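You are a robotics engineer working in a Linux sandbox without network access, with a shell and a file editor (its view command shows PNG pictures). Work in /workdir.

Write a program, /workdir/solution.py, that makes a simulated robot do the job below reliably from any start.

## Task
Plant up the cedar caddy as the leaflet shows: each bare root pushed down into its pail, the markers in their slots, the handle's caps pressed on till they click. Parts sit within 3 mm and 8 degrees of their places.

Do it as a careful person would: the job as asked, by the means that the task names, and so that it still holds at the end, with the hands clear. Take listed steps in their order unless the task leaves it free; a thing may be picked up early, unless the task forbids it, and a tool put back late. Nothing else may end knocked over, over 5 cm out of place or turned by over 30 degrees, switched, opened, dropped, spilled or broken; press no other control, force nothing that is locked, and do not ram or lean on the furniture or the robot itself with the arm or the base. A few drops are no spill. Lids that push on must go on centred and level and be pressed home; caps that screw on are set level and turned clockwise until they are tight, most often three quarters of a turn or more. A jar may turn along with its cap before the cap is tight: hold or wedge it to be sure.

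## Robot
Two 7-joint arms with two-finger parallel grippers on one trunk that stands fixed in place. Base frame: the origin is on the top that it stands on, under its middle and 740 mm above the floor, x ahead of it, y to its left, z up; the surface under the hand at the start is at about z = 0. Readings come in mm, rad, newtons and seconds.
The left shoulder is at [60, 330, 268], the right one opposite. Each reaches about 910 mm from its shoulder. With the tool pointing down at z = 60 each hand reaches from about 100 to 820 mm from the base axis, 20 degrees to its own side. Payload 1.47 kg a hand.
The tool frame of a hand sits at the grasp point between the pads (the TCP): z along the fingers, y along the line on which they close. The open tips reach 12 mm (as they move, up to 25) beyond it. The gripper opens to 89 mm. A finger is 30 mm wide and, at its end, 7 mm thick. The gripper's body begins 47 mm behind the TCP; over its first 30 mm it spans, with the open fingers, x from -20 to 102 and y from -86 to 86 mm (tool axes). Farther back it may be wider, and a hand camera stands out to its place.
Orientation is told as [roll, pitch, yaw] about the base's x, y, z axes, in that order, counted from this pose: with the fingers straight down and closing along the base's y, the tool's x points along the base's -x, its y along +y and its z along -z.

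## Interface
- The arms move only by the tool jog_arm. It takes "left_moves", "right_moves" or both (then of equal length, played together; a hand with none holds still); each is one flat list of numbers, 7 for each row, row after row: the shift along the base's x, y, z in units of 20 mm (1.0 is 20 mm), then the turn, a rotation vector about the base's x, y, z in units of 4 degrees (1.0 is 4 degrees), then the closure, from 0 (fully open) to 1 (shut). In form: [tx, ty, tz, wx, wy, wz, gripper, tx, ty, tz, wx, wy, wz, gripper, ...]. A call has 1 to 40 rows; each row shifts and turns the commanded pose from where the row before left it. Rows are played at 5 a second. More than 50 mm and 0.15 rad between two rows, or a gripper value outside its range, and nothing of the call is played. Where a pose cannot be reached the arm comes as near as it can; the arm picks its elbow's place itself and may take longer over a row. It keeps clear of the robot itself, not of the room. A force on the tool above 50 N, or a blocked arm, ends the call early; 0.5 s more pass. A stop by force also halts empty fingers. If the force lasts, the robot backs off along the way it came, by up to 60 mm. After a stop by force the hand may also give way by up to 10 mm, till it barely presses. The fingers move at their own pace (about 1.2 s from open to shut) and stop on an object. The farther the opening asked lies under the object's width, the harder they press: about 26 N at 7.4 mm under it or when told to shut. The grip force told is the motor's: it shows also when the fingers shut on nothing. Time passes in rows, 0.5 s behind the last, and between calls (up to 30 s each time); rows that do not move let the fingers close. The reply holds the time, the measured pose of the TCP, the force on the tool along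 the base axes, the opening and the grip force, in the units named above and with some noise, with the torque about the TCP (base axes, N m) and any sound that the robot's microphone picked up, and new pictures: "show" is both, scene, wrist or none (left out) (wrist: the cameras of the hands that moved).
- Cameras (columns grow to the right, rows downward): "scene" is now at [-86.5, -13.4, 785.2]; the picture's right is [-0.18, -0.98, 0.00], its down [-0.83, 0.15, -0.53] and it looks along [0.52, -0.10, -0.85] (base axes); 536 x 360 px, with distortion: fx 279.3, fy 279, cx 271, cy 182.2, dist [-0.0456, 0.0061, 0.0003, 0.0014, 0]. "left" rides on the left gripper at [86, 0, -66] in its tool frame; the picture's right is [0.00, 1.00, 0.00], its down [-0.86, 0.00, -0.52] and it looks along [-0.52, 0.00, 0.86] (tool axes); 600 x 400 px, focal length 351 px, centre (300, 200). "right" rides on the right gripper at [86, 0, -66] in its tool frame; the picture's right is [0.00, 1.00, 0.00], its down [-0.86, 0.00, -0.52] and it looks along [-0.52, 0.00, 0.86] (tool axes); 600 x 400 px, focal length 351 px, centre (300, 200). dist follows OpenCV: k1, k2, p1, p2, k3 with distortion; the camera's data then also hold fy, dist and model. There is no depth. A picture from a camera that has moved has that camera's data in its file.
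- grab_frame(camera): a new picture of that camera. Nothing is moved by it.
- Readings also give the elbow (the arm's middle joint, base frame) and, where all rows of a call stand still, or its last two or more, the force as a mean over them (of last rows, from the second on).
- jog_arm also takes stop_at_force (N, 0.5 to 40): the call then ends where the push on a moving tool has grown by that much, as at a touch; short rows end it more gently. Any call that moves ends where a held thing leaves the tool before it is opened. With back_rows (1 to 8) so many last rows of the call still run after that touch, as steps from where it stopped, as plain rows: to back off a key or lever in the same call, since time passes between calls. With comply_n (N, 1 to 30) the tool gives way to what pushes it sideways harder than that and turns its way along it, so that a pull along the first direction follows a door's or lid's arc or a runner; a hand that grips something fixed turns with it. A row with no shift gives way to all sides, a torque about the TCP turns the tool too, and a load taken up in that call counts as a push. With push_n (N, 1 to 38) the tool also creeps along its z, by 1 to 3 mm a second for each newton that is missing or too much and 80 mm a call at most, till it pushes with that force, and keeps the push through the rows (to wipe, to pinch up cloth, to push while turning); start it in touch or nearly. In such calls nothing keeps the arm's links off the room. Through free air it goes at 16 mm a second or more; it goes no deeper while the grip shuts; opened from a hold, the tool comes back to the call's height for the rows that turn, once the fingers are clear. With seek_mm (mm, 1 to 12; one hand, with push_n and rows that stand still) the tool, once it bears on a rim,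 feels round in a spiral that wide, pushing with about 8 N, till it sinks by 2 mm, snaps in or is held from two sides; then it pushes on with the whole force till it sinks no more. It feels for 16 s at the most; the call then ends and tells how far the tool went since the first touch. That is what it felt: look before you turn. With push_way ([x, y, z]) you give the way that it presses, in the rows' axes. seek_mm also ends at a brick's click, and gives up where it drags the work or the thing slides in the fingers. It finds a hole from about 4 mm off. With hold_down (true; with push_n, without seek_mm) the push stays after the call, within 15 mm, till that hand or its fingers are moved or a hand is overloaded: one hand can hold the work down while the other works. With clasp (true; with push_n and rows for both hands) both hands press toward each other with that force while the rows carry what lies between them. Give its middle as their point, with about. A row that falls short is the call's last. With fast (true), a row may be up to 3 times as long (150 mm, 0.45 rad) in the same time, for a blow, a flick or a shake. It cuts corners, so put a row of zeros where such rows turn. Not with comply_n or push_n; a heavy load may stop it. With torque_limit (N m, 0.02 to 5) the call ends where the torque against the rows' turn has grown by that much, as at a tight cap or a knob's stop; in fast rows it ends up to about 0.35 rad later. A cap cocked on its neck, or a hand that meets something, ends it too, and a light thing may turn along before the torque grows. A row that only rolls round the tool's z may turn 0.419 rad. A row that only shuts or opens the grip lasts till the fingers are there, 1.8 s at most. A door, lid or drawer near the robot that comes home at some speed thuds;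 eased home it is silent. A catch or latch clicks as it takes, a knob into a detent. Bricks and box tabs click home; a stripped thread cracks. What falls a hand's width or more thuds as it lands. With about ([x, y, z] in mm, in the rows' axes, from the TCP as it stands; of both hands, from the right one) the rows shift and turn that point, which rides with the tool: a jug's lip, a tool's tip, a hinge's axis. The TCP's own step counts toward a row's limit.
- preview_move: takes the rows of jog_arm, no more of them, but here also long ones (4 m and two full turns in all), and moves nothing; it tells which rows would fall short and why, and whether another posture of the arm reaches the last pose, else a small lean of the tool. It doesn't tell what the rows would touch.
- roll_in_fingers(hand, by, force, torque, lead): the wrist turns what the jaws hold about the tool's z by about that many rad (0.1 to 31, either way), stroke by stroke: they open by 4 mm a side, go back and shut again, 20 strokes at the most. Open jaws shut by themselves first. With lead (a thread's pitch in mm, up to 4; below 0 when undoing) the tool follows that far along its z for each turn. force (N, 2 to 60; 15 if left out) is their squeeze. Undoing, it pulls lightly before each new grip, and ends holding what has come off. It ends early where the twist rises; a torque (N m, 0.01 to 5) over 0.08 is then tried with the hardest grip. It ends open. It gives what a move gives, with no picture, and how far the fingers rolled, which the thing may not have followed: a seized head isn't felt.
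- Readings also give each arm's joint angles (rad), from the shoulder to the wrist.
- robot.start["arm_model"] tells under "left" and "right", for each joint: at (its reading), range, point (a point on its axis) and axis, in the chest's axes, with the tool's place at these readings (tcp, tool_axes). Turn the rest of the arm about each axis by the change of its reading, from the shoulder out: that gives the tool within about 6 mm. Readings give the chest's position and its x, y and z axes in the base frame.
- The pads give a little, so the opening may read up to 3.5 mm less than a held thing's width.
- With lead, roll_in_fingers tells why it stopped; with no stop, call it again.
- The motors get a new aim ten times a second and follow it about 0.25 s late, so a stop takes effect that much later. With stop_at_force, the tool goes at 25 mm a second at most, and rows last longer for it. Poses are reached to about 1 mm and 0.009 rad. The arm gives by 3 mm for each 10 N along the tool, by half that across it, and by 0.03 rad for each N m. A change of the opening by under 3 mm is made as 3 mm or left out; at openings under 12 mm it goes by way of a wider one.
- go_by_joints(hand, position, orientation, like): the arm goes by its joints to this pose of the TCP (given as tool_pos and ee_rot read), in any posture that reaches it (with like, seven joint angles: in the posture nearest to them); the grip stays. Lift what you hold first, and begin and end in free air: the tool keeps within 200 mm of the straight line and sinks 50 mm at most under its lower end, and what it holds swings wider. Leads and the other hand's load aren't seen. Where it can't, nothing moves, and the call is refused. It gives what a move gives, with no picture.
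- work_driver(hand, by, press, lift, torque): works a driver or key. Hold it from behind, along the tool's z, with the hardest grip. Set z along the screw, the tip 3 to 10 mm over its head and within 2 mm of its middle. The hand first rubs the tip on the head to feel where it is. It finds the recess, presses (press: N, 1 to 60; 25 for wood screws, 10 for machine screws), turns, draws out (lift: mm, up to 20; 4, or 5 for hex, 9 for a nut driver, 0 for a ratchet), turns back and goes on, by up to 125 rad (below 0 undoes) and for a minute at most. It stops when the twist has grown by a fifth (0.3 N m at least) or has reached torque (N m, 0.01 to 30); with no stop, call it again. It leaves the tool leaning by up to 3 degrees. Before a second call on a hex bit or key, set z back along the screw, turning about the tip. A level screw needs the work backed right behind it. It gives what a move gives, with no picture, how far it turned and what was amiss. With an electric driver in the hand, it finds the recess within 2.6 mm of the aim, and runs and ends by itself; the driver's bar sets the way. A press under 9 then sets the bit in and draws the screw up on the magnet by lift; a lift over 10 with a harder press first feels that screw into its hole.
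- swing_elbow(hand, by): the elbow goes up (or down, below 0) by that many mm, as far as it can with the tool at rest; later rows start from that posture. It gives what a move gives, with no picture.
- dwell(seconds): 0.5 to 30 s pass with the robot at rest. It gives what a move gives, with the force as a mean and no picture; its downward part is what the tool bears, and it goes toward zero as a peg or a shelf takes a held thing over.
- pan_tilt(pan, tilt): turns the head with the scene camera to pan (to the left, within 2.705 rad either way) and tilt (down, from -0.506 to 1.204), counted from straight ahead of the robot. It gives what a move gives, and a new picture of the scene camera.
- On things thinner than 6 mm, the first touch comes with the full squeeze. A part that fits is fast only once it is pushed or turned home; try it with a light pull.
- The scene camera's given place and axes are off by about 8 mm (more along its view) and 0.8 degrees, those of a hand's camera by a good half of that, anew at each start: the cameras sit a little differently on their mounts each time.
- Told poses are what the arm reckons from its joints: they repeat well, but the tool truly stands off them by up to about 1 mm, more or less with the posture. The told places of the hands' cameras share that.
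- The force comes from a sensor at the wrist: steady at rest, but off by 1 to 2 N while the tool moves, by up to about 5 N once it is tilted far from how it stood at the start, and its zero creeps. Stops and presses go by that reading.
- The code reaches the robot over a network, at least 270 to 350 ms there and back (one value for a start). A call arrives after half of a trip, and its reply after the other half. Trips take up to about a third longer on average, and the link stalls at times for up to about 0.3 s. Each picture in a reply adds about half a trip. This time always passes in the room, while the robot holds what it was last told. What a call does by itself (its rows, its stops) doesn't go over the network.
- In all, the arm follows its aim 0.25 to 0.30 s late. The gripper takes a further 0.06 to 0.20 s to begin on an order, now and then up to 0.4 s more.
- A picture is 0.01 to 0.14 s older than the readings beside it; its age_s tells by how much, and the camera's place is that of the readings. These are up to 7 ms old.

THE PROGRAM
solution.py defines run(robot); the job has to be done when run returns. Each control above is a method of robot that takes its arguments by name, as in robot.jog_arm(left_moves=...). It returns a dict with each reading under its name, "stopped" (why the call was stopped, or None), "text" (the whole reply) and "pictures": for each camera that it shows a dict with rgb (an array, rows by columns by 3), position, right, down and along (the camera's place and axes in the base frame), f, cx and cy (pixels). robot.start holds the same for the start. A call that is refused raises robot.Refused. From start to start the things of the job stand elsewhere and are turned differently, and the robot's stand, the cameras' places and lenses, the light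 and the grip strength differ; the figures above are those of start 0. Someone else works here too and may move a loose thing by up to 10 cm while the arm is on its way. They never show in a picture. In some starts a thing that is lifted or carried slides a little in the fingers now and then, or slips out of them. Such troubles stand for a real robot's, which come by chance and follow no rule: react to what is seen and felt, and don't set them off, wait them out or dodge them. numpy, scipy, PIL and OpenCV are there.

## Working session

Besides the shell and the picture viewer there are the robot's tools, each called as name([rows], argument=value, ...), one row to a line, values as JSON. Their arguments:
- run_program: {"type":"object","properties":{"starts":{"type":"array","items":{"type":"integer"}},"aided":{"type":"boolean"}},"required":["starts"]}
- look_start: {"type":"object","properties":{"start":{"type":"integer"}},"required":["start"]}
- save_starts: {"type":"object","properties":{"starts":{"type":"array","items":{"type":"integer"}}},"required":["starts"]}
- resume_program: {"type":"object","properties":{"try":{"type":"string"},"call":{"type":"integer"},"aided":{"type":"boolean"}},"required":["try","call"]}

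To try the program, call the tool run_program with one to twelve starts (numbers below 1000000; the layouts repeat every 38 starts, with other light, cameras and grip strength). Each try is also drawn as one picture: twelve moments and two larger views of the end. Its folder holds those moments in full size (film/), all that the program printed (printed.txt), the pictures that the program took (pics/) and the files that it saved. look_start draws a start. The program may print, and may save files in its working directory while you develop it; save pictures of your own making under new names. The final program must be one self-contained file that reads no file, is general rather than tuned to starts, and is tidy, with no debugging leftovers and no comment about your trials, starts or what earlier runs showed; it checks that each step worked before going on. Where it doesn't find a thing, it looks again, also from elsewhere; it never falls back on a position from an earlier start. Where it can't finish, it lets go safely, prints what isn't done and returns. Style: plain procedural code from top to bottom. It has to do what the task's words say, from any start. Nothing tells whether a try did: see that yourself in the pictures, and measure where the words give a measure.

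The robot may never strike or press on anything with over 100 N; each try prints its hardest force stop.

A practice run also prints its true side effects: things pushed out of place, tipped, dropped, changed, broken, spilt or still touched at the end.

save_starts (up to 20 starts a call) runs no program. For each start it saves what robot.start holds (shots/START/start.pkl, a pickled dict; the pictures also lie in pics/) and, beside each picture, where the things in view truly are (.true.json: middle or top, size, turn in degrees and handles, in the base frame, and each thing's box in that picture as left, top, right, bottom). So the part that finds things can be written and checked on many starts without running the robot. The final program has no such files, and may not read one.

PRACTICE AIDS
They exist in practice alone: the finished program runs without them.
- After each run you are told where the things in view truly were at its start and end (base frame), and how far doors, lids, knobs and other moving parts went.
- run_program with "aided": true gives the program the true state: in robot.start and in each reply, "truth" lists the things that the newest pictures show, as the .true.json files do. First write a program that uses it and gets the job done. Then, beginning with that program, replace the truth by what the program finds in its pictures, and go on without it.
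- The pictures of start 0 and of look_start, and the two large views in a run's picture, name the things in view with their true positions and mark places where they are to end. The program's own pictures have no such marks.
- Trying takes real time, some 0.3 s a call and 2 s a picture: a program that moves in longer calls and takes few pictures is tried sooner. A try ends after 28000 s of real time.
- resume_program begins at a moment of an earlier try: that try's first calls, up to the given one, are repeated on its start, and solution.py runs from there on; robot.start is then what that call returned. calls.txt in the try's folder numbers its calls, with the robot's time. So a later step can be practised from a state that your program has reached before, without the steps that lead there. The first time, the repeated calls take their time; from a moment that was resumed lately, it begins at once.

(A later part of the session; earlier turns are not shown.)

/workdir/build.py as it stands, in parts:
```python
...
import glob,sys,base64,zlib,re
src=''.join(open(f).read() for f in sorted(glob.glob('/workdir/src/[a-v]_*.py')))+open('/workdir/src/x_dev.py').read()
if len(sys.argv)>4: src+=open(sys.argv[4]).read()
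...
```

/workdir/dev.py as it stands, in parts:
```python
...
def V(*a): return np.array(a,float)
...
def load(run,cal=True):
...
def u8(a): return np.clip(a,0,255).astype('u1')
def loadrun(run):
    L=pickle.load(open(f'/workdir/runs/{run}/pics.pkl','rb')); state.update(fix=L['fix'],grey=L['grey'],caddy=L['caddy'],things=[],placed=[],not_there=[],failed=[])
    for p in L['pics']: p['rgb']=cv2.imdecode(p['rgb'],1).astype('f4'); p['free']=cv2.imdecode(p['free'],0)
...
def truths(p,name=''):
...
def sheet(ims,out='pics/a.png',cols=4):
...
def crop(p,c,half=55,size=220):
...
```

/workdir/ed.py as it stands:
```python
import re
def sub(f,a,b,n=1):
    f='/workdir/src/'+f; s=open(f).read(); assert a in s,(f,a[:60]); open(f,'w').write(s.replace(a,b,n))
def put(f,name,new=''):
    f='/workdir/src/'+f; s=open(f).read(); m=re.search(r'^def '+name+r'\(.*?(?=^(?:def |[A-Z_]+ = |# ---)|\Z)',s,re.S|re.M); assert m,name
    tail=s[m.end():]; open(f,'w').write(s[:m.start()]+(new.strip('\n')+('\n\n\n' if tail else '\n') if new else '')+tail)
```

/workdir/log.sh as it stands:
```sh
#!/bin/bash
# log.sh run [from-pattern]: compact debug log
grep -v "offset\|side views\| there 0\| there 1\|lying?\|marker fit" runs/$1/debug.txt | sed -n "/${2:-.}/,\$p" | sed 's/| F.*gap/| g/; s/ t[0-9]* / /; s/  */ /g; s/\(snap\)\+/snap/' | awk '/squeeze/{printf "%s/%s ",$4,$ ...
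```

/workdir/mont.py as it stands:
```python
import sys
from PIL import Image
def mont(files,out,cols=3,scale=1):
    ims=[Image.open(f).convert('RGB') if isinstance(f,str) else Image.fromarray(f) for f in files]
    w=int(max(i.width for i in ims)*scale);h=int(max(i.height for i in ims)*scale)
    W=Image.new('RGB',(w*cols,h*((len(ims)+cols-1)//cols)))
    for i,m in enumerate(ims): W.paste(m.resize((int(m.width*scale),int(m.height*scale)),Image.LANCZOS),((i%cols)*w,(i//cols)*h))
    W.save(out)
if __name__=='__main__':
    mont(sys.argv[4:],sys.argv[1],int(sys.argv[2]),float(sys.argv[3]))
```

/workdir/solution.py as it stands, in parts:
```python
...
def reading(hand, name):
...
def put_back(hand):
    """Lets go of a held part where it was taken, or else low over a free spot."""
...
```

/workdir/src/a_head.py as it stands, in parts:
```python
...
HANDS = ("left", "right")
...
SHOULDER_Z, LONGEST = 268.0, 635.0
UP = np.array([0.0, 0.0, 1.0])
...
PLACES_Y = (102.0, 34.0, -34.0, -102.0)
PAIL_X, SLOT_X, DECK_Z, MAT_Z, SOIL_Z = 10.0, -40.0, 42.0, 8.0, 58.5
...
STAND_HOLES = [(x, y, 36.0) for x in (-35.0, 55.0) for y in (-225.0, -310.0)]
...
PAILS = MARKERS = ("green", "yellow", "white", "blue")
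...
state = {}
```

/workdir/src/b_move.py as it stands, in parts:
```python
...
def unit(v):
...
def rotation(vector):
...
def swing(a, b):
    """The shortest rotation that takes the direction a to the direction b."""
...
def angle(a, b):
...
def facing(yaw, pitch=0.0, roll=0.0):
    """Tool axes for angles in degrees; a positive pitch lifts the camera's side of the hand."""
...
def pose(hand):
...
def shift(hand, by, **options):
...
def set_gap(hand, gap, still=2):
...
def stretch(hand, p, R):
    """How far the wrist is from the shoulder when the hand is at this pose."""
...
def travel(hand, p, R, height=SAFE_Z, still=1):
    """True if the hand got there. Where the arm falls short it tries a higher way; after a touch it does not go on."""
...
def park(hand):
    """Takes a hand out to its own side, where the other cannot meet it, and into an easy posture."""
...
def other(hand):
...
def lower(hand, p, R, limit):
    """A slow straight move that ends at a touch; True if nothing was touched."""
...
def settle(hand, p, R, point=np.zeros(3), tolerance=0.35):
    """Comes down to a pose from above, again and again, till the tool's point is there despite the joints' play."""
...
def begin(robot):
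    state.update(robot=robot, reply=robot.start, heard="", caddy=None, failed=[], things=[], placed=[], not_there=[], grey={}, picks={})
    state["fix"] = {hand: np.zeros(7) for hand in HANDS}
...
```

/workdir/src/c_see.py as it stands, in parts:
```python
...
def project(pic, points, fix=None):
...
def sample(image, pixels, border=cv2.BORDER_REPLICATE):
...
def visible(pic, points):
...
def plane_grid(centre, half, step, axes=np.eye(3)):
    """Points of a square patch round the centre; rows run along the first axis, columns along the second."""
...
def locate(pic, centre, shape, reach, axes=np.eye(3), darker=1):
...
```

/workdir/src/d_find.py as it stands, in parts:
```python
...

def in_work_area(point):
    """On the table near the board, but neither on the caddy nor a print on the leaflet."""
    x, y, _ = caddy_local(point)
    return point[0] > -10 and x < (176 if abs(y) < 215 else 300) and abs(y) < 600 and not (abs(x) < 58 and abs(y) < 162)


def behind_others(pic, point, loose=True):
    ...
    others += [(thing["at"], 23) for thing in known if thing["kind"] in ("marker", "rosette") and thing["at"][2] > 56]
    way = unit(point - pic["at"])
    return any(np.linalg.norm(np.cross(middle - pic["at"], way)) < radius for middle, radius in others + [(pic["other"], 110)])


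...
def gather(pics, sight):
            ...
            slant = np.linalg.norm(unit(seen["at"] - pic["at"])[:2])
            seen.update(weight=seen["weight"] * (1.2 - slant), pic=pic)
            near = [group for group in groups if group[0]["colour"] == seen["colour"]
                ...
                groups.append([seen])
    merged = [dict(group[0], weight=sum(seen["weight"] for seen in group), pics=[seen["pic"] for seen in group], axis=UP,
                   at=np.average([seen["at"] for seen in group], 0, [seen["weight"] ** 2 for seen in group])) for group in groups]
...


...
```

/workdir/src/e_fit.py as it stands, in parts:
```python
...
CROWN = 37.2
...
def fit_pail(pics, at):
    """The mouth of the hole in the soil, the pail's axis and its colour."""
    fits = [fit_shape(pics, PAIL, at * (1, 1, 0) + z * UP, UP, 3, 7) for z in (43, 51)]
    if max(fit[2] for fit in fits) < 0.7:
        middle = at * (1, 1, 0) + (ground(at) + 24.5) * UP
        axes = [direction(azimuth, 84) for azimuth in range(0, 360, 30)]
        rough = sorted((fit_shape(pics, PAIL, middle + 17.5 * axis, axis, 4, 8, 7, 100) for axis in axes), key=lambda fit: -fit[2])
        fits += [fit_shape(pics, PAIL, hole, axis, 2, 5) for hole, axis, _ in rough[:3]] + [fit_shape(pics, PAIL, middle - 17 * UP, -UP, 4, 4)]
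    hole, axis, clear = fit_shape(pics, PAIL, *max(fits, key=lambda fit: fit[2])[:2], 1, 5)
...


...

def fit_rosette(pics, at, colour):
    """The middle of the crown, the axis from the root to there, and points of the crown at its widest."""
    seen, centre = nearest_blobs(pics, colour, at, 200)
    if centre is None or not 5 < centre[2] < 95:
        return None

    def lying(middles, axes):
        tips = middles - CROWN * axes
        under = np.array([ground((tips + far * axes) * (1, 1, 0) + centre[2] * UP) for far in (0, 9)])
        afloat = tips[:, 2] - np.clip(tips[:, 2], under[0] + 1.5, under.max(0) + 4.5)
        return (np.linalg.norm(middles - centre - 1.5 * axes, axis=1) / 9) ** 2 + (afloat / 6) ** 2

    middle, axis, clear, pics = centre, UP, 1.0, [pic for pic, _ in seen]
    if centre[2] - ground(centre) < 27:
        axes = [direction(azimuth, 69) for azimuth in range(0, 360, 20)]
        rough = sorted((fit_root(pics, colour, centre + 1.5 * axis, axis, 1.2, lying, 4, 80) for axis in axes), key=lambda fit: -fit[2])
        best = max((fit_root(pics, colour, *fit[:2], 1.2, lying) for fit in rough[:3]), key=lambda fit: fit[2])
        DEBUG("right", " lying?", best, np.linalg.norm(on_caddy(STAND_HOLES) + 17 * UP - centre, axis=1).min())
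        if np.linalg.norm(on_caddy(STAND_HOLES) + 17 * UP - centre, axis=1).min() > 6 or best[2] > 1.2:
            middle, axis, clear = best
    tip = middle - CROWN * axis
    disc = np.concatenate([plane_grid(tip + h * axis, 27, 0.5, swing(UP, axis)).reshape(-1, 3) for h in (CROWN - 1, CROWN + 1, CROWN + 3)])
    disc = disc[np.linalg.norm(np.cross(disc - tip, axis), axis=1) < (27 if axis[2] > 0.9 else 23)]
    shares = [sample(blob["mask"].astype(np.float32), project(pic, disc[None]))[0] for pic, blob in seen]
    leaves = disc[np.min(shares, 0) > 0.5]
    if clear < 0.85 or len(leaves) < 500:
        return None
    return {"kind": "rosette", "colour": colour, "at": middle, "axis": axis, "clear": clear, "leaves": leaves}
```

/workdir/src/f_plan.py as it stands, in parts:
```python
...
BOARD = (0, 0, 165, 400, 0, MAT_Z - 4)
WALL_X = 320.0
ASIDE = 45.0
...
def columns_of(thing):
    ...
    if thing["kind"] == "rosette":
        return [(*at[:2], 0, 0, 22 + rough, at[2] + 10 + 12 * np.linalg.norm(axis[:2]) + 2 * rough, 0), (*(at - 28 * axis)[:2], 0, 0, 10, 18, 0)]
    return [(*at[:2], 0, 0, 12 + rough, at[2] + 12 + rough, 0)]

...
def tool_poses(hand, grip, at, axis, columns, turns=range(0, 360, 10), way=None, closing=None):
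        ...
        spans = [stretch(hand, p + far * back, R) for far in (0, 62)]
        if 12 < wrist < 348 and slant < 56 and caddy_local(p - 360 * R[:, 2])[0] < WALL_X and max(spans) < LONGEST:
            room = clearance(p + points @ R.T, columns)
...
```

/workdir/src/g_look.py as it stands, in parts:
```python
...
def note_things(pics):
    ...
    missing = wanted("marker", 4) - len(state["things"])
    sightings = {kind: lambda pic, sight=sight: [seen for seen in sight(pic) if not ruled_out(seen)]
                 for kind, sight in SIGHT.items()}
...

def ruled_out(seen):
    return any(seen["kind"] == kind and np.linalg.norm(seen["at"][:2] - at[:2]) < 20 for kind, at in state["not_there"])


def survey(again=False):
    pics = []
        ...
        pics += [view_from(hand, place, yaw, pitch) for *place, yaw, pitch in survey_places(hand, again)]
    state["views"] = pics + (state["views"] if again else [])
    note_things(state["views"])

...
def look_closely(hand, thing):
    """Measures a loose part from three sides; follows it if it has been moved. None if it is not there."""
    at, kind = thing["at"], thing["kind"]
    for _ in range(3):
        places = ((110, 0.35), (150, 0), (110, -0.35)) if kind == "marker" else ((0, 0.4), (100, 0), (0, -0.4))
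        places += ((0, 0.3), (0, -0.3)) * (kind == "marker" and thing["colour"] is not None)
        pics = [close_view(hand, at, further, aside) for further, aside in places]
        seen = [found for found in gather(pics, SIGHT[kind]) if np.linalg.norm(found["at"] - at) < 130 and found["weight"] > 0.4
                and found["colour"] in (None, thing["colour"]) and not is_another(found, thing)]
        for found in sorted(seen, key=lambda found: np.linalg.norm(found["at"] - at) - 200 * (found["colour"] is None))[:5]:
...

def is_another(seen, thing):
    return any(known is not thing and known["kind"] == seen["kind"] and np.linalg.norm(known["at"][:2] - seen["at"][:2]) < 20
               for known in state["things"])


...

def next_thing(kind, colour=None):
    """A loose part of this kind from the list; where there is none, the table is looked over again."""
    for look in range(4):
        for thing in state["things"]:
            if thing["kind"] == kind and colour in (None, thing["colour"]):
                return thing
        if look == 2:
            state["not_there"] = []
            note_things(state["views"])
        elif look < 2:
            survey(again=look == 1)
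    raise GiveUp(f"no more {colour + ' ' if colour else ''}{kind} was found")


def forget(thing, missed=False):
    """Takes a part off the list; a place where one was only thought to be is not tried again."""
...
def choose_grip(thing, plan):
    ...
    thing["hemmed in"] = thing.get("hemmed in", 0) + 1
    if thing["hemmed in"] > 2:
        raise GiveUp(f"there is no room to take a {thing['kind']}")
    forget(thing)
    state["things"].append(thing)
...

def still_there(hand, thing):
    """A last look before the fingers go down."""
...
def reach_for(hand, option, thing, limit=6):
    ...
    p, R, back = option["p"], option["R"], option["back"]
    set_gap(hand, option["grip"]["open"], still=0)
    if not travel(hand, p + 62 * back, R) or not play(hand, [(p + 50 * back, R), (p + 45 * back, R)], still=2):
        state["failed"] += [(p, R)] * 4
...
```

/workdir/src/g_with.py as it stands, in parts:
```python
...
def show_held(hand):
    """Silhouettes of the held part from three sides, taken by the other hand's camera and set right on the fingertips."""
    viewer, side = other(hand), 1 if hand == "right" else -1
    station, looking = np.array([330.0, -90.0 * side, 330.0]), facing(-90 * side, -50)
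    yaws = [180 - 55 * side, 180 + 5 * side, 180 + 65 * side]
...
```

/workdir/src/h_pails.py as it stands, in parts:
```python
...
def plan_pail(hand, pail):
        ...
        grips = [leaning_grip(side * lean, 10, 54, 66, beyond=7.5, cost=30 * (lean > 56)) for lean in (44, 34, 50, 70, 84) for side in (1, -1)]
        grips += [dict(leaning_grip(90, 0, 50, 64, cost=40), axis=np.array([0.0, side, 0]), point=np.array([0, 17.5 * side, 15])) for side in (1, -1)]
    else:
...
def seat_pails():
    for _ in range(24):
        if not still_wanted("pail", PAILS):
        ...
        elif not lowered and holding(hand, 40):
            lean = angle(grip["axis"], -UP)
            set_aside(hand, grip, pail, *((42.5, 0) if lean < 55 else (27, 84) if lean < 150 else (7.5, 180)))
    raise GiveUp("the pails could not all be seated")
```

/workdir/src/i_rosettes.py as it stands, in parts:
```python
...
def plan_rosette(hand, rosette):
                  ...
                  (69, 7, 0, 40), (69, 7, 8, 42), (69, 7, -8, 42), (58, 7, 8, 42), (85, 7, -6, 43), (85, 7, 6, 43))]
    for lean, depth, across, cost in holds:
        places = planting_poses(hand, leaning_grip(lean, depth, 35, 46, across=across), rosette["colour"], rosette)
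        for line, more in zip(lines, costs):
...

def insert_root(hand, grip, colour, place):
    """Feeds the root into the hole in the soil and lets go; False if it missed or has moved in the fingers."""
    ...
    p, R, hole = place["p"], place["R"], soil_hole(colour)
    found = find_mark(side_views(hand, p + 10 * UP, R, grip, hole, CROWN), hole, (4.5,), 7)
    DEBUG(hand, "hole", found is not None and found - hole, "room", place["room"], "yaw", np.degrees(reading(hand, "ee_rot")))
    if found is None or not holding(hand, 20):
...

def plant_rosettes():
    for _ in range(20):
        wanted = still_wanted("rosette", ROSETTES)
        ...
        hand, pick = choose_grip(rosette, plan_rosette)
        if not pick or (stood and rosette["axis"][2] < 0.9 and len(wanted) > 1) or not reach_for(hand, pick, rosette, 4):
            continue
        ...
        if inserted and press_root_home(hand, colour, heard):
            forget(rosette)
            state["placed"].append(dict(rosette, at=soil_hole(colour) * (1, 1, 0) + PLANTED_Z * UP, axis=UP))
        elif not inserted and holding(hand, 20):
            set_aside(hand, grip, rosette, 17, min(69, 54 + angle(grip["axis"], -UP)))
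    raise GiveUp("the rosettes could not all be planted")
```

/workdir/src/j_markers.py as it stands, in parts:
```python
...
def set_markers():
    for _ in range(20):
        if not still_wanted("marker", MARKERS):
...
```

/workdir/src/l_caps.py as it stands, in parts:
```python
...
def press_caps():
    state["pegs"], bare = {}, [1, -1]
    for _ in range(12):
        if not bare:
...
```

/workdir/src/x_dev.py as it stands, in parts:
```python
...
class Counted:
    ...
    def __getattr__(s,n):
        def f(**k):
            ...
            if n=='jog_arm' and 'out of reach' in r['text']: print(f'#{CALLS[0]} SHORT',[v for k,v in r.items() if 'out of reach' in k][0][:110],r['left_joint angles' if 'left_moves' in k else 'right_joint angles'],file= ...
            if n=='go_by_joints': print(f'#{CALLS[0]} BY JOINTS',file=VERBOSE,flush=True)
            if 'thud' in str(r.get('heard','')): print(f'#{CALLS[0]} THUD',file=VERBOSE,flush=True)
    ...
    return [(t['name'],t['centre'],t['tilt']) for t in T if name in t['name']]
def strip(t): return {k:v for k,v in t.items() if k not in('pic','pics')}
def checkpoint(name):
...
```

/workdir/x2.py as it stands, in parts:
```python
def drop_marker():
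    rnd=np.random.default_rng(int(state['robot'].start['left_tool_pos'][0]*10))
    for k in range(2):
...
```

View /workdir/pics/a.png

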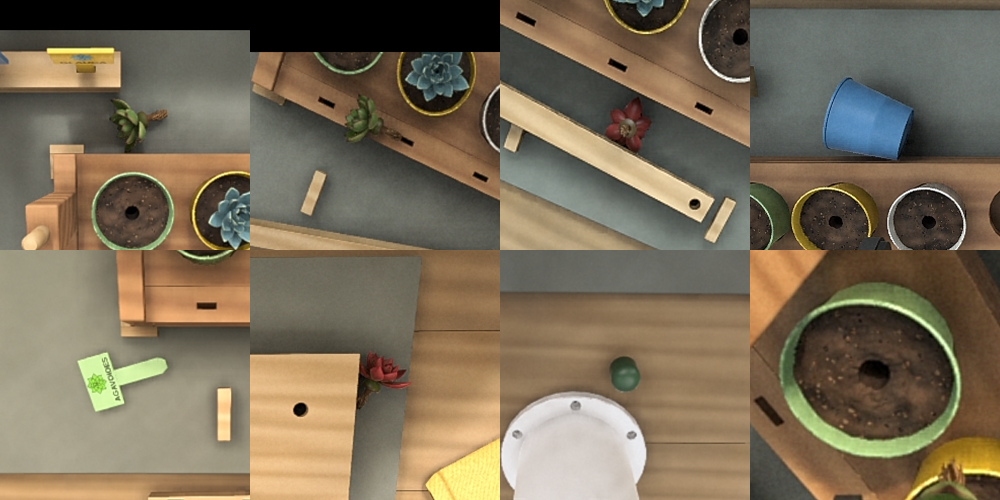

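```bash
cd /workdir && cat > t_x.py <<'E'
from dev import *
P=loadrun('048_start21'); cp=pickle.load(open('runs/048_start21/cp_look_round.pkl','rb'))
state['placed']=[dict(kind='pail',colour=c,at=pail_place(c),axis=UP,clear=1) for c in PAILS[:3]]; state['things']=[t for t in cp['things'] if t['kind']!='pail']
pail=dict(kind='pail',colour='blue',at=V(449.6,-61.2,34.4),axis=unit((.33,.93,.16)),clear=.9)
print('pail',[len(plan_pail(h,pail)) for h in HANDS])
g=dict(leaning_grip(90, 0, 50, 64, cost=40), axis=np.array([0.0, 1, 0]), point=np.array([0, 17.5, 15]))
R=upright_axes(-UP,pail['axis']); R=swing(R[:,1],pail['axis'])@R; p=pail['at']-R@g['point']; C=obstacles(pail['at'],pail); D=distances(np.float32(p+grip_points(g)@R.T),C); print(D.min(),C[D.min(0).argmin()],grip_points(g)[D.min(1).argmin()])
P=loadrun('048_start19'); hole=pail_place('green')
for n in (201,224):
    pics=[p for p in P if p['call']<=n][-3:]
    print([(np.round(locate(p,hole,(4.5,),7)[0]-hole,1),round(locate(p,hole,(4.5,),7)[1],2)) for p in pics], fit_shape(pics,PAIL,hole,UP,1.5,1)[0]-hole,fit_shape(pics,PAIL,hole,UP,1.5,1)[2])
print(truths(pics[-1],'green pail')[0]['centre'],hole)
P=loadrun('048_start23'); at=V(640,-470,100); Q=[p for p in P if p['call']<530 and visible(p,at).all()]
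Q=sorted(Q,key=lambda p:np.linalg.norm(project(p,at)-(300,200))); sheet([cv2.resize(p['rgb'],(450,300)) for p in Q[:2]],cols=2); print([p['at'].round() for p in Q[:2]])
print({(t['name'],tuple(t['centre']),tuple(t.get('size',()))) for p in P[:60] for t in truths(p) if t['centre'][1]<-380 and t['centre'][0]>540})
E
python t_x.py; grep "^524\|^ *524" runs/048_start23/calls.txt | cut -c1-300
```

```text
pail [0, 0]
-0.3047409 [365.6  -88.76  50.   158.     0.    39.     0.  ] [ 16.   -39.     5.94]
[(array([1.9, 0.8, 0. ]), np.float64(0.71)), (array([3.6, 3. , 0. ]), np.float64(0.64)), (array([3.6, 2.6, 0. ]), np.float64(0.67))] [2.31 0.71 1.3 ] 0.7001141889151037
[(array([2.2, 1. , 0. ]), np.float64(0.75)), (array([3.9, 2.9, 0. ]), np.float64(0.66)), (array([1.4, 0.6, 0. ]), np.float64(0.7))] [2.52 0.97 1.98] 0.7260935542175623
[376.0, 13.0, 41.0] [373.87  12.28  58.5 ]
[array([ 658., -456.,  305.]), array([ 657., -457.,  306.])]
set()
524 1012.4 s jog_arm
```

View /workdir/pics/a.png

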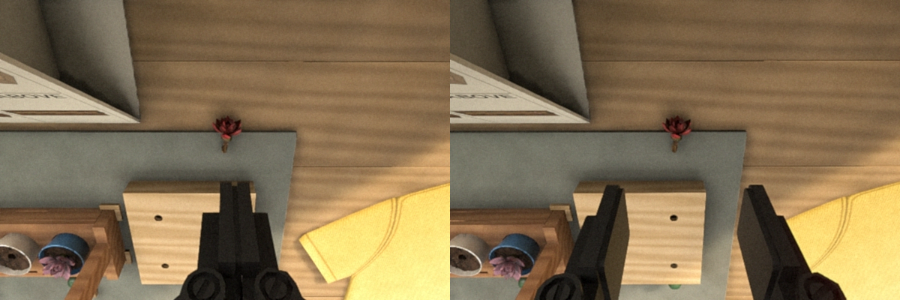

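```bash
cd /workdir && cat > e1.py <<'E'
from ed import *
# wall, ground
sub('f_plan.py','WALL_X = 320.0','WALL_X = 308.0')
sub('f_plan.py','caddy_local(p - 360 * R[:, 2])[0] < WALL_X','caddy_local(p + 62 * back - 360 * R[:, 2])[0] < WALL_X')
put('c_see.py','ground','''def over_deck(points, margin=0.0):
    return (np.abs(caddy_local(points)[..., :2]) < np.add((50, 158), margin)).all(-1)


def ground(points):
    """The height of the deck, the stand, the board or the bare table under these points."""
    local = caddy_local(points)
    on_stand = (np.abs(local[..., :2] - STAND[:2]) < STAND[2:4]).all(-1) & (local[..., 2] > 38)
    return np.select([over_deck(points) & (local[..., 2] > 30), on_stand], [DECK_Z, STAND[5]], MAT_Z * (np.abs(local[..., :2]) < BOARD[2:4]).all(-1))
''')
put('d_find.py','in_work_area','''def in_work_area(point):
    """On the table near the board, but no print on the leaflet; on the caddy only in a thorough search."""
    x, y, _ = caddy_local(point)
    return point[0] > -10 and x < (176 if abs(y) < 215 else 300) and abs(y) < 600 and (state["thorough"] or not over_deck(point, 6))
''')
sub('d_find.py','''    way = unit(point - pic["at"])
''','''    way, others = unit(point - pic["at"]), others * (not state["thorough"])
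''')
sub('b_move.py','grey={}, picks={})','grey={}, picks={},\n                 thorough=False, untouched=False)')
# looking again
put('g_look.py','ruled_out','''def ruled_out(seen):
    """Whether a sighting is of a part that is in its place, or at a place where a close look showed none."""
    placed = [(thing["kind"], thing["at"]) for thing in state["placed"] if seen["colour"] in (None, thing["colour"]) or thing["kind"] == "cap"]
    return any(seen["kind"] == kind and np.linalg.norm(seen["at"][:2] - at[:2]) < 20 for kind, at in state["not_there"] + placed)
''')
sub('g_look.py','''    state["views"] = pics + (state["views"] if again else [])
''','''    state.update(views=pics + (state["views"] if again else []), untouched=True)
''')
put('g_look.py','next_thing','''def next_thing(kind, colour=None):
    """A loose part of this kind from the list; where there is none, the table and then the caddy are looked over again."""
    for look in range(5):
        for thing in state["things"]:
            if thing["kind"] == kind and colour in (None, thing["colour"]):
                return thing
        state["thorough"] = look > 0
        if look == 3:
            state["not_there"] = []
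        if look == 2 or not state["untouched"]:
            survey(again=look == 2)
        else:
            note_things(state["views"])
    raise GiveUp(f"no more {colour + ' ' if colour else ''}{kind} was found")
''')
sub('g_look.py','''and found["colour"] in (None, thing["colour"]) and not is_another(found, thing)]''','''and found["colour"] in (None, thing["colour"]) and not is_another(found, thing)]''')
put('g_look.py','is_another','''def is_another(seen, thing):
    return any(known is not thing and known["kind"] == seen["kind"] and np.linalg.norm(known["at"][:2] - seen["at"][:2]) < 20
               and (seen["colour"] in (None, known["colour"]) or not known["colour"]) for known in state["things"] + state["placed"])
''')
sub('g_look.py','''    at, kind = thing["at"], thing["kind"]
    for _ in range(3):
''','''    at, kind = thing["at"], thing["kind"]
    state["thorough"] = thing.get("thorough", False)
    for _ in range(3):
''')
sub('d_find.py','''seen.update(weight=seen["weight"] * (1.2 - slant), pic=pic)''','''seen.update(weight=seen["weight"] * (1.2 - slant), thorough=state["thorough"])''')
sub('d_find.py',''' pics=[seen["pic"] for seen in group], axis=UP,''',''' axis=UP,''')
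sub('g_look.py','''    if thing["hemmed in"] > 2:
        raise GiveUp(f"there is no room to take a {thing['kind']}")
''','''    if thing["hemmed in"] > 8:
        raise GiveUp(f"there is no room to take a {thing['kind']}")
    if thing["hemmed in"] > 1 and thing["kind"] != "bar":
        shove(hand, thing) or shove(other(hand), thing)
''')
sub('g_look.py','''def still_there(hand, thing):''','''def shove(hand, thing):
    """Slides a hemmed-in part into more room with the shut fingertips; False if this hand cannot."""
    park(other(hand))
    option = first_reachable(hand, plan_shove(hand, thing), 16, 15)
    DEBUG(hand, "shove", option and (option["p"], option["by"], option["R"][:, 2], option["room"], option["cost"]))
    if not option:
        return False
    p, R = option["p"], option["R"]
    state["failed"].append((p, R))
    state["untouched"] = False
    set_gap(hand, 0, still=0)
    if travel(hand, p + 62 * UP, R):
        error = settle(hand, p + 45 * UP, R, tolerance=1.0)
        touched = not lower(hand, state["aim"][hand][0] + error - 45 * UP, R, 2.5)
        DEBUG(hand, " shove down", pose(hand)[0] - p)
        if pose(hand)[0][2] < p[2] + 4:
            shift(hand, 1.0 * touched * UP, still=2)
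            lower(hand, state["aim"][hand][0] + option["by"], R, 4)
            thing["at"] = thing["at"] + 0.8 * (pose(hand)[0] - p) * (1, 1, 0)
            DEBUG(hand, " shoved", pose(hand)[0] - p)
            shift(hand, -3 * unit(option["by"]))
        shift(hand, 70 * UP, step=12)
    return True


def still_there(hand, thing):''')
sub('g_look.py','''    set_gap(hand, option["grip"]["open"], still=0)
''','''    state["untouched"] = False
    set_gap(hand, option["grip"]["open"], still=0)
''')
sub('f_plan.py','''(*(at - 28 * axis)[:2], 0, 0, 10, 18, 0)]''','''
                (*(at - 28 * axis)[:2], 0, 0, 10, (at - 28 * axis)[2] + 7, 0)]''')
sub('f_plan.py','''2 * rough, 0), \n''','''2 * rough, 0),\n''')
open('/workdir/src/f_plan.py','a').write('''

def plan_shove(hand, thing):
    """Straight pushes with the shut fingertips that take a part away from what hems it in."""
    own, columns, floor = np.float32(columns_of(thing)), obstacles(thing["at"], thing, 260), float(ground(thing["at"]))
    if thing["kind"] == "marker" and thing["axis"][2] >= 0.95:
        own[:, 2:5] = 0, 0, 20
    walls, middle = columns[columns[:, 5] > floor + 2], np.average(own[:, :2], 0, own[:, 4] ** 2)

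    def room(by):
        spots = np.c_[own[:, :2] + by[:2], np.zeros(len(own))]
        return min((distances(spots, walls).min(1) - own[:, 4]).min(), 185 - caddy_local(spots)[:, 0].max())

    pushes = [(min(room(far * way), 45) - far / 10, far, way) for way in ring(1.0, count=24) for far in (30, 50, 70)
              if all(room(on * way) > min(room(0 * way), 0) - 1.5 for on in range(10, far + 1, 10))]
    grips = [dict(leaning_grip(0, 0, 0, 0, cost=np.hypot(*lean) / 8), axis=rotation(np.radians([*lean, 0])) @ -UP)
             for lean in ((0, 0), (0, 20), (0, -20), (20, 0), (-20, 0), (0, 40), (0, -40))]
    options, points, tried = [], hand_points(0), []
    for gain, far, way in sorted(pushes, key=lambda push: -push[0]):
        if len(options) > 150 or sum(way @ known > 0.999 for known in tried) > 1:
            continue
        tried.append(way)
        aside = np.abs(np.cross(np.c_[own[:, :2] - middle, 0 * own[:, 4]], way)[:, 2])
        behind = ((middle - own[:, :2]) @ way[:2] + own[:, 4])[(aside < own[:, 4] + 4) & (own[:, 5] > own[0, 5] - 12)].max()
        for gap, under in ((11, 24), (19, 24), (11, 14), (19, 14)):
            tip = np.array([*(middle - (behind + gap) * way[:2]), max(own[:, 5].max() - under, floor - 1)])
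            for grip in grips:
                for option in tool_poses(hand, grip, tip, UP, np.vstack([columns, own]), range(0, 360, 45), UP, way):
                    p, R, by = option["p"], option["R"], (far + gap - 5) * way
                    if stretch(hand, p + by, R) < LONGEST and min(clearance(p + k * by + points @ R.T, columns) for k in (0.33, 0.67, 1)) > 1.5:
                        options.append(dict(option, by=by, cost=option["cost"] / 2 - gain + (24 - under) / 3 + gap / 4))
    return options
''')
# rosette in any pose
put('e_fit.py','fit_rosette','''def fit_rosette(pics, at, colour):
    """The middle of the crown, the axis from the root to there, and points of the crown at its widest."""
    seen, centre = nearest_blobs(pics, colour, at, 200)
    if centre is None or not 5 < centre[2] < 115:
        return None
    pics = [pic for pic, _ in seen]

    def anyhow(middles, axes):
        return (np.linalg.norm(middles - centre - 1.5 * axes, axis=1) / 9) ** 2 + ((middles - CROWN * axes)[:, 2].clip(None, 0) / 6) ** 2

    def lying(middles, axes):
        tips = middles - CROWN * axes
        under = np.array([ground((tips + far * axes) * (1, 1, 0) + centre[2] * UP) for far in (0, 9)])
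        return anyhow(middles, axes) + ((tips[:, 2] - np.clip(tips[:, 2], under[0] + 1.5, under.max(0) + 4.5)) / 6) ** 2

    def best_fit(axes, penalty):
        rough = sorted((fit_root(pics, colour, centre + 1.5 * axis, axis, 1.2, penalty, 4, 80) for axis in axes), key=lambda fit: -fit[2])
        return max((fit_root(pics, colour, *fit[:2], 1.2, penalty) for fit in rough[:3]), key=lambda fit: fit[2])

    in_stand = np.linalg.norm(on_caddy(STAND_HOLES) + 17 * UP - centre, axis=1).min() < 6
    in_pail = np.linalg.norm((on_caddy([(PAIL_X, y, 86) for y in PLACES_Y]) - centre) * (1, 1, 0.5), axis=1).min() < 8
    middle, axis, clear = centre, UP, 1.0
    if abs(centre[2] - ground(centre) - CROWN) > 6 or over_deck(centre):
        best = best_fit([direction(azimuth, 69) for azimuth in range(0, 360, 20)], lying)
        if best[2] < 1.1 and not in_stand:
            axes = [direction(azimuth, tilt) for azimuth in range(0, 360, 30) for tilt in (45, 85, 125, 160)]
            best = max(best, best_fit(axes, anyhow), key=lambda fit: fit[2] + 0.1 * (fit is best))
        DEBUG("right", " lying?", best, in_stand, in_pail)
        if not (in_stand or in_pail) or best[2] > 1.2:
            middle, axis, clear = best
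    tip = middle - CROWN * axis
    disc = np.concatenate([plane_grid(tip + h * axis, 27, 0.5, swing(UP, axis)).reshape(-1, 3) for h in (CROWN - 1, CROWN + 1, CROWN + 3)])
    disc = disc[np.linalg.norm(np.cross(disc - tip, axis), axis=1) < (27 if axis[2] > 0.9 else 23)]
    shares = [sample(blob["mask"].astype(np.float32), project(pic, disc[None]))[0] for pic, blob in seen]
    leaves = disc[np.min(shares, 0) > 0.5]
    if clear < 0.85 or len(leaves) < 500:
        return None
    return {"kind": "rosette", "colour": colour, "at": middle, "axis": axis, "clear": clear, "leaves": leaves}
''')
sub('i_rosettes.py','''    for lean, depth, across, cost in holds:
''','''    if axis[2] < -0.2:
        lines, costs = [rotation(np.radians(roll) * axis) @ lines[0] for roll in range(0, 180, 15)], [0] * 12
        holds = [(side * lean, depth, side * across, lean / 2) for side in (1, -1) for lean in (85, 110, 135, 155, 180) for depth in (7, 5) for across in (0, -8, 8)]
    for lean, depth, across, cost in holds:
''')
sub('i_rosettes.py','''set_aside(hand, grip, rosette, 17, min(69, 54 + angle(grip["axis"], -UP)))''','''lean = angle(grip["axis"], -UP)
            set_aside(hand, grip, rosette, *((26, 45 + lean) if lean < 24 else (17, 69) if lean < 115 else (27, lean - 48)))''')
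sub('i_rosettes.py','''        if not pick or (stood and''','''        if in_own_pail(rosette) and any(rosette is thing for thing in state["things"]) and press_root_home(hand, colour, len(state["heard"])):
            note_planted(rosette)
            continue
        if not pick or (stood and''')
sub('i_rosettes.py','''            forget(rosette)
            state["placed"].append(dict(rosette, at=soil_hole(colour) * (1, 1, 0) + PLANTED_Z * UP, axis=UP))
''','''            note_planted(rosette)
''')
sub('i_rosettes.py','''def plant_rosettes():
    for _ in range(20):''','''def in_own_pail(rosette):
    return rosette["axis"][2] > 0.9 and np.linalg.norm((rosette["at"] - soil_hole(rosette["colour"]))[:2]) < 9


def note_planted(rosette):
    forget(rosette)
    state["placed"].append(dict(rosette, at=soil_hole(rosette["colour"]) * (1, 1, 0) + PLANTED_Z * UP, axis=UP))


def plant_rosettes():
    for _ in range(40):''')
sub('i_rosettes.py','''    found = find_mark(side_views(hand, p + 10 * UP, R, grip, hole, CROWN), hole, (4.5,), 7)
''','''    found = find_soil_hole(side_views(hand, p + 10 * UP, R, grip, hole, CROWN), hole)
''')
sub('i_rosettes.py','''def insert_root(''','''def find_soil_hole(pics, near):
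    """By the hole itself where that agrees with the outline of its pail, else by the outline; None if neither shows."""
    if not pics:
        return None
    mark, (fit, _, clear) = find_mark(pics, near, (4.5,), 7), fit_shape(pics, PAIL, near, UP, 1.5, 1)
    DEBUG("right", " soil", mark is not None and mark - near, fit - near, clear)
    if mark is not None and (clear < 0.5 or np.linalg.norm((mark - fit)[:2]) < 1.5):
        return mark
    return np.array([*fit[:2], near[2]]) if clear >= 0.5 else None


def insert_root(''')
# pails
sub('h_pails.py','''        grips += [dict(leaning_grip(90, 0, 50, 64, cost=40), axis=np.array([0.0, side, 0]), point=np.array([0, 17.5 * side, 15])) for side in (1, -1)]''',
'''        grips += [dict(leaning_grip(90, 0, 50, 64, cost=40 + abs(across)), axis=np.array([0.0, side, 0]), point=np.array([across, 17.5 * side, 15]))
                  for side in (1, -1) for across in (0, 8, -8)]''')
sub('h_pails.py','for _ in range(24):','for _ in range(40):')
sub('j_markers.py','for _ in range(20):','for _ in range(40):')
sub('l_caps.py','for _ in range(12):','for _ in range(30):')
sub('e_fit.py','''UP, 3, 7) for z in (43, 51)]''','''UP, 3, 7) for z in ((58.5, 72, 85) if over_deck(at) else (43, 51))]''')
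sub('e_fit.py','''        middle = at * (1, 1, 0) + (ground(at) + 24.5) * UP
        axes = [direction(azimuth, 84) for azimuth in range(0, 360, 30)]
        rough = sorted((fit_shape(pics, PAIL, middle + 17.5 * axis, axis, 4, 8, 7, 100) for axis in axes), key=lambda fit: -fit[2])
''','''        middle = at * (1, 1, 0) + (ground(at) + 24.5) * UP
        axes = [direction(azimuth, tilt) for azimuth in range(0, 360, 30) for tilt in ((84, 45, 125) if over_deck(at, 25) else (84,))]
        rough = sorted((fit_shape(pics, PAIL, middle + 17.5 * axis, axis, 4, 8, 7, 100) for axis in axes), key=lambda fit: -fit[2])
''')
# the place where a held part is shown
sub('g_with.py','''    station, looking = np.array([330.0, -90.0 * side, 330.0]), facing(-90 * side, -50)''','''    station, looking = np.array([330.0, np.clip(state["caddy"][1] - 270 * side, -400, 400), 330.0]), facing(-90 * side, -50)''')
sub('g_with.py','''taken by the other hand's camera and set right on the fingertips."""''','''taken beside the caddy by the other hand's camera and set right on the fingertips."""''')
sub('x_dev.py',"def strip(t): return {k:v for k,v in t.items() if k not in('pic','pics')}","def strip(t): return t")
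E
python e1.py; sed -i 's/things=\[\],placed=\[\],not_there=\[\],failed=\[\])/things=[],placed=[],not_there=[],failed=[],thorough=False)/' dev.py; grep -n '"pic"\|"pics"' src/[a-v]*.py
cat > t_x.py <<'E'
from dev import *
def setup(run,cp,placed):
    P=loadrun(run); c=pickle.load(open(f'runs/{run}/cp_{cp}.pkl','rb')); state['placed']=c['placed']+placed(); state['things']=[t for t in c['things'] if t['kind'] in ('bar','cap') or (t['kind']=='marker' and cp!='plant_rosettes')]; return P
def show(thing,plan):
    for h in HANDS:
        t=time.time(); n=len(plan(h,thing)); t1=time.time(); O=sorted(plan_shove(h,thing),key=lambda o:o['cost'])
        print('  ',h,'grips',n,'shoves',len(O),O and (O[0]['p'].round(),O[0]['by'].round(),O[0]['R'][:,2],round(O[0]['room'],1),round(O[0]['cost'],1)),round(t1-t,1),round(time.time()-t1,1))
ros=lambda *cs:(lambda:[dict(kind='rosette',colour=c,at=soil_hole(c)*(1,1,0)+PLANTED_Z*UP,axis=UP,clear=1) for c in cs])
for run,n,col,oth in (('048_start1',640,'pale',('blue','red','pink')),('048_start27',486,'red',('pale','blue','pink')),('048_start30',539,'red',('pale','blue','pink')),('048_start6',588,'pale',('blue','pink'))):
    P=setup(run,'seat_pails',ros(*oth)); state['thorough']=True
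    Q=[p for p in P if p['call']<=n][-(3 if run!='048_start6' else 20):]
    G=[g for g in gather(Q,sight_rosettes) if g['colour']==col and not ruled_out(g)]; T=[truths(p,col+' rosette') for p in Q if truths(p,col+' rosette')][-1][0]
    print(run,T['centre'],T['tilt'],[(g['at'].round(),round(g['weight'],1)) for g in G])
    if run=='048_start6': Q=sorted(Q,key=lambda p:-unit(p['at']-G[0]['at'])[2]*visible(p,G[0]['at']).all())[:3]
    r=fit_rosette(Q,G[0]['at'],col); print('  ',r and (r['at'],r['axis'],r['clear']))
    if r: show(r,plan_rosette)
P=setup('048_start23','plant_rosettes',lambda:[dict(kind='marker',colour=c,at=slot_place(c)+25*UP,axis=UP) for c in MARKERS[1:]])
A=upright_axes(unit((-.27,.96,0)),UP); print('marker'); show(dict(kind='marker',colour='green',at=V(273.8,42.3,9.5),axis=A[:,2],axes=A,clear=.9),plan_marker)
P=setup('048_start21','look_round',lambda:[dict(kind='pail',colour=c,at=pail_place(c),axis=UP,clear=1) for c in PAILS[:3]])
print('pail'); show(dict(kind='pail',colour='blue',at=V(449.6,-61.2,34.4),axis=unit((.33,.93,.16)),clear=.9),plan_pail)
P=setup('048_start29','fit_handle',lambda:[]); print('cap'); show(dict(kind='cap',colour='cap',at=V(141,-366,11),axis=UP,clear=.9),plan_cap)
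E
python t_x.py
```

```text
048_start1 [443.0, 5.0, 18.0] 71 [(array([440.,  15.,  35.]), np.float64(2.0)), (array([387.,  12.,  35.]), np.float64(0.6)), (array([469., 194.,  35.]), np.float64(0.3))]
   (array([436.46,  16.86,  22.42]), array([-0.27,  0.91,  0.33]), np.float64(1.3920561716363828))
   left grips 0 shoves 4 (array([446.,  58.,  53.]), array([ -0., -44.,  -0.]), array([-0.34,  0.  , -0.94]), 4.5, np.float64(17.5)) 1.1 1.7
   right grips 0 shoves 4 (array([446.,  58.,  53.]), array([ -0., -44.,  -0.]), array([-0.34,  0.  , -0.94]), 4.5, np.float64(17.5)) 1.3 1.8
048_start27 [438.0, -456.0, 18.0] 67 [(array([ 451., -461.,   35.]), np.float64(2.1))]
   (array([ 450.92, -461.19,   25.79]), array([ 0.87, -0.34,  0.36]), np.float64(1.2528741420187235))
   left grips 0 shoves 0 [] 1.1 2.3
   right grips 0 shoves 191 (array([ 488., -440.,   52.]), array([-59., -59.,  -0.]), array([-0.45,  0.45, -0.77]), 6.0, np.float64(-23.1)) 1.3 5.3
048_start30 [289.0, -77.0, 30.0] 177 [(array([292., -79.,  35.]), np.float64(2.3))]
   None
048_start6 [326.0, -81.0, 55.0] 68 [(array([323., -69.,  35.]), np.float64(1.7)), (array([381., -42.,  35.]), np.float64(1.6))]
   (array([324.64, -67.81,  60.37]), array([-0.06,  0.92,  0.38]), np.float64(1.3751855314960035))
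   left grips 0 shoves 176 (array([334., -26.,  86.]), array([-42., -73.,  -0.]), array([ 0.56, -0.32, -0.77]), 1.6, np.float64(-7.5)) 1.1 6.9
   right grips 0 shoves 172 (array([334., -26.,  86.]), array([-42., -73.,  -0.]), array([ 0.56, -0.32, -0.77]), 1.6, np.float64(-7.3)) 1.1 7.3
marker
   left grips 0 shoves 160 (array([290., -17.,  31.]), array([-20.,  73.,   0.]), array([ 0.,  0., -1.]), 2.5, np.float64(-26.9)) 0.1 6.8
   right grips 0 shoves 158 (array([290., -17.,  31.]), array([-20.,  73.,   0.]), array([ 0.,  0., -1.]), 2.5, np.float64(-26.7)) 0.1 6.7
pail
   left grips 8 shoves 203 (array([417., -21.,  73.]), array([ 42., -73.,   0.]), array([ 0.,  0., -1.]), 6.4, np.float64(-15.1)) 0.1 6.5
   right grips 8 shoves 183 (array([417., -21.,  73.]), array([ 42., -73.,   0.]), array([ 0.,  0., -1.]), 6.4, np.float64(-15.3)) 0.1 5.6
cap
   left grips 11 shoves 8 (array([ 152., -324.,   28.]), array([ -0., -64.,  -0.]), array([-0.45, -0.45, -0.77]), 2.7, np.float64(-19.1)) 0.4 4.1
   right grips 72 shoves 112 (array([ 152., -324.,   28.]), array([ -0., -64.,  -0.]), array([-0.45, -0.45, -0.77]), 2.7, np.float64(-18.6)) 0.4 5.9
```

```bash
cd /workdir && cat > t_x.py <<'E'
from dev import *
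import dev
dev.DEBUG=lambda *a: print(*a[1:])
P=loadrun('048_start30'); state['thorough']=True
for n in (539,587):
    Q=[p for p in P if p['call']<=n][-3:]
    seen,c=nearest_blobs(Q,'red',V(292,-79,35),200); print([(b['at'].round(),round(b['area'])) for _,b in seen],c)
    print(fit_rosette(Q,V(292,-79,35),'red') is not None)
    if n==539: ims=[crop(p,(289,-77,25),45,160)[0] for p in Q]+[u8(crop(dict(p,rgb=255*np.repeat(coloured(p,'red')[...,None],3,2)),(289,-77,25),45,160)[0]) for p in Q]
sheet(ims,cols=6)
P=loadrun('048_start6'); state['thorough']=True
Q=[p for p in P if p['call']<=588][-20:]; Q=sorted(Q,key=lambda p:-unit(p['at']-V(381,-42,35))[2]*visible(p,V(381,-42,35)).all())[:3]
r=fit_rosette(Q,V(381,-42,35),'pale'); print(r and (r['at'],r['axis'],r['clear']))
E
python t_x.py
```

```text
[(array([290., -70.,  35.]), 570), (array([297., -79.,  35.]), 540), (array([291., -88.,  35.]), 571)] [288.64 -79.18  13.12]
 lying? (array([289.78, -77.85,  12.53]), array([ 0.51,  0.78, -0.36]), np.float64(0.812840771333574)) False False
False
[(array([290., -72.,  35.]), 570), (array([297., -81.,  35.]), 538), (array([292., -90.,  35.]), 554)] [288.88 -79.05  12.67]
 lying? (array([289.92, -81.1 ,  11.89]), array([ 0.44, -0.9 , -0.03]), np.float64(0.8068420794333067)) False False
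False
 lying? (array([390.44, -34.19,  35.1 ]), array([ 0.91,  0.28, -0.31]), np.float64(0.9314747976699776)) False False
(array([390.44, -34.19,  35.1 ]), array([ 0.91,  0.28, -0.31]), np.float64(0.9314747976699776))
```

View /workdir/pics/a.png

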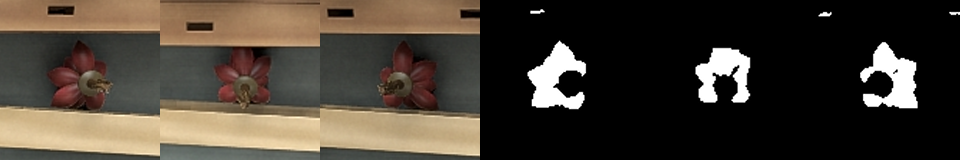

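```bash
cd /workdir && cat > e1.py <<'E'
from ed import *
sub('e_fit.py','''    middle, axis, clear = centre, UP, 1.0
    if abs(centre[2] - ground(centre) - CROWN) > 6 or over_deck(centre):
        best = best_fit([direction(azimuth, 69) for azimuth in range(0, 360, 20)], lying)
        if best[2] < 1.1 and not in_stand:
            axes = [direction(azimuth, tilt) for azimuth in range(0, 360, 30) for tilt in (45, 85, 125, 160)]
            best = max(best, best_fit(axes, anyhow), key=lambda fit: fit[2] + 0.1 * (fit is best))
        DEBUG("right", " lying?", best, in_stand, in_pail)
        if not (in_stand or in_pail) or best[2] > 1.2:
            middle, axis, clear = best
''','''    middle, axis, clear, height = centre, UP, 1.0, centre[2] - ground(centre)
    if abs(height - CROWN) > 6 or over_deck(centre):
        best = best_fit([direction(azimuth, 69) for azimuth in range(0, 360, 20)], lying)
        if best[2] < 1.1 and 3 < height < 10:
            best = centre + (8.5 - height) * UP, -UP, 1.0
        elif best[2] < 1.1 and not in_stand:
            free = best_fit([direction(azimuth, tilt) for azimuth in range(0, 360, 30) for tilt in (45, 85, 125)], anyhow)
            best = free if free[2] > 1.15 else (*best[:2], 0.0) if over_deck(centre) else best
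        DEBUG("right", " lying?", best, in_stand, in_pail)
        if not (in_stand or in_pail) or best[2] > 1.2:
            middle, axis, clear = best
''')
sub('x_dev.py',"            if n=='go_by_joints'","""            if n=='preview_move' and 'fall short' in str(r): print(f'#{CALLS[0]} PREVIEW',str(r)[str(r).find('fall short')+10:][:120],file=VERBOSE,flush=True)
            if n=='go_by_joints'""")
import pickle
B=[tuple(pickle.load(open(f'/workdir/shots/{s}/start.pkl','rb'))['left_tool_pos']) for s in (29,21,31,33,34,36)]
open('/workdir/x3.py','w').write('''GROUP_B=%r
_play=play; DROPS={'left':0}
def play(hand,poses,*a,**k):
    if len(poses)>6 and DROPS['left']>0 and state['picks'].get(hand) and reading(hand,'finger_gap')>1 and reading(hand,'finger_force')>1.0 and RND.random()<DROPS['p']:
        cut=int(RND.integers(2,len(poses))); _play(hand,poses[:cut]); old=state['closure'][hand]; DROPS['left']-=1
        set_gap(hand,reading(hand,'finger_gap')+14,still=4); state['closure'][hand]=old; _play(hand,[],still=6)
        DEBUG(hand,'DROPPED',caddy_local(pose(hand)[0])); state['picks'].pop(hand)
        return _play(hand,poses[cut:],*a,**k)
    return _play(hand,poses,*a,**k)
def drop_test():
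    global RND
    here=state['robot'].start['left_tool_pos']; RND=np.random.default_rng(int(here[0]*10)+SEED)
    b=any(np.linalg.norm(np.subtract(here,q))<1.5 for q in GROUP_B)
    for st,n,p in ([(seat_pails,1,.5),(set_markers,1,.3),(fit_handle,0,0),(press_caps,1,.6)] if b else [(seat_pails,1,.5),(plant_rosettes,2,.3)]):
        DROPS.update(left=n,p=p)
        try: st(); checkpoint(st.__name__)
        except GiveUp as e:
            print('GIVEUP',e); print('GIVEUP',e,file=VERBOSE); DROPS['left']=0
            if CALLS[0]>CAP_CALLS: raise
            for h in HANDS: put_back(h)
            if st is seat_pails and not b: raise
SEED=0; CAP_CALLS=1100
'''%([tuple(map(float,b)) for b in B],))
E
python e1.py; sed -i 's/grep -v "offset/grep -v "PREVIEW\\|offset/' log.sh; python t_x.py | tail -6; python build.py look_round,drop_test - - x3.py; tail -3 solution.py
```

```text
True
[(array([290., -72.,  35.]), 570), (array([297., -81.,  35.]), 538), (array([292., -90.,  35.]), 554)] [288.88 -79.05  12.67]
 lying? (array([288.88, -79.05,  16.5 ]), array([-0., -0., -1.]), 1.0) False False
True
 lying? (array([390.44, -34.19,  35.1 ]), array([ 0.91,  0.28, -0.31]), 0.0) False False
None

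def run(robot):
    dev_run(robot,[look_round,drop_test],None,0)
```

```bash
cd /workdir && sed -i 's/(fit_handle,0,0)/(fit_handle,1,.5)/' x3.py && python build.py look_round,drop_test - - x3.py
```

```text
(no output)
```

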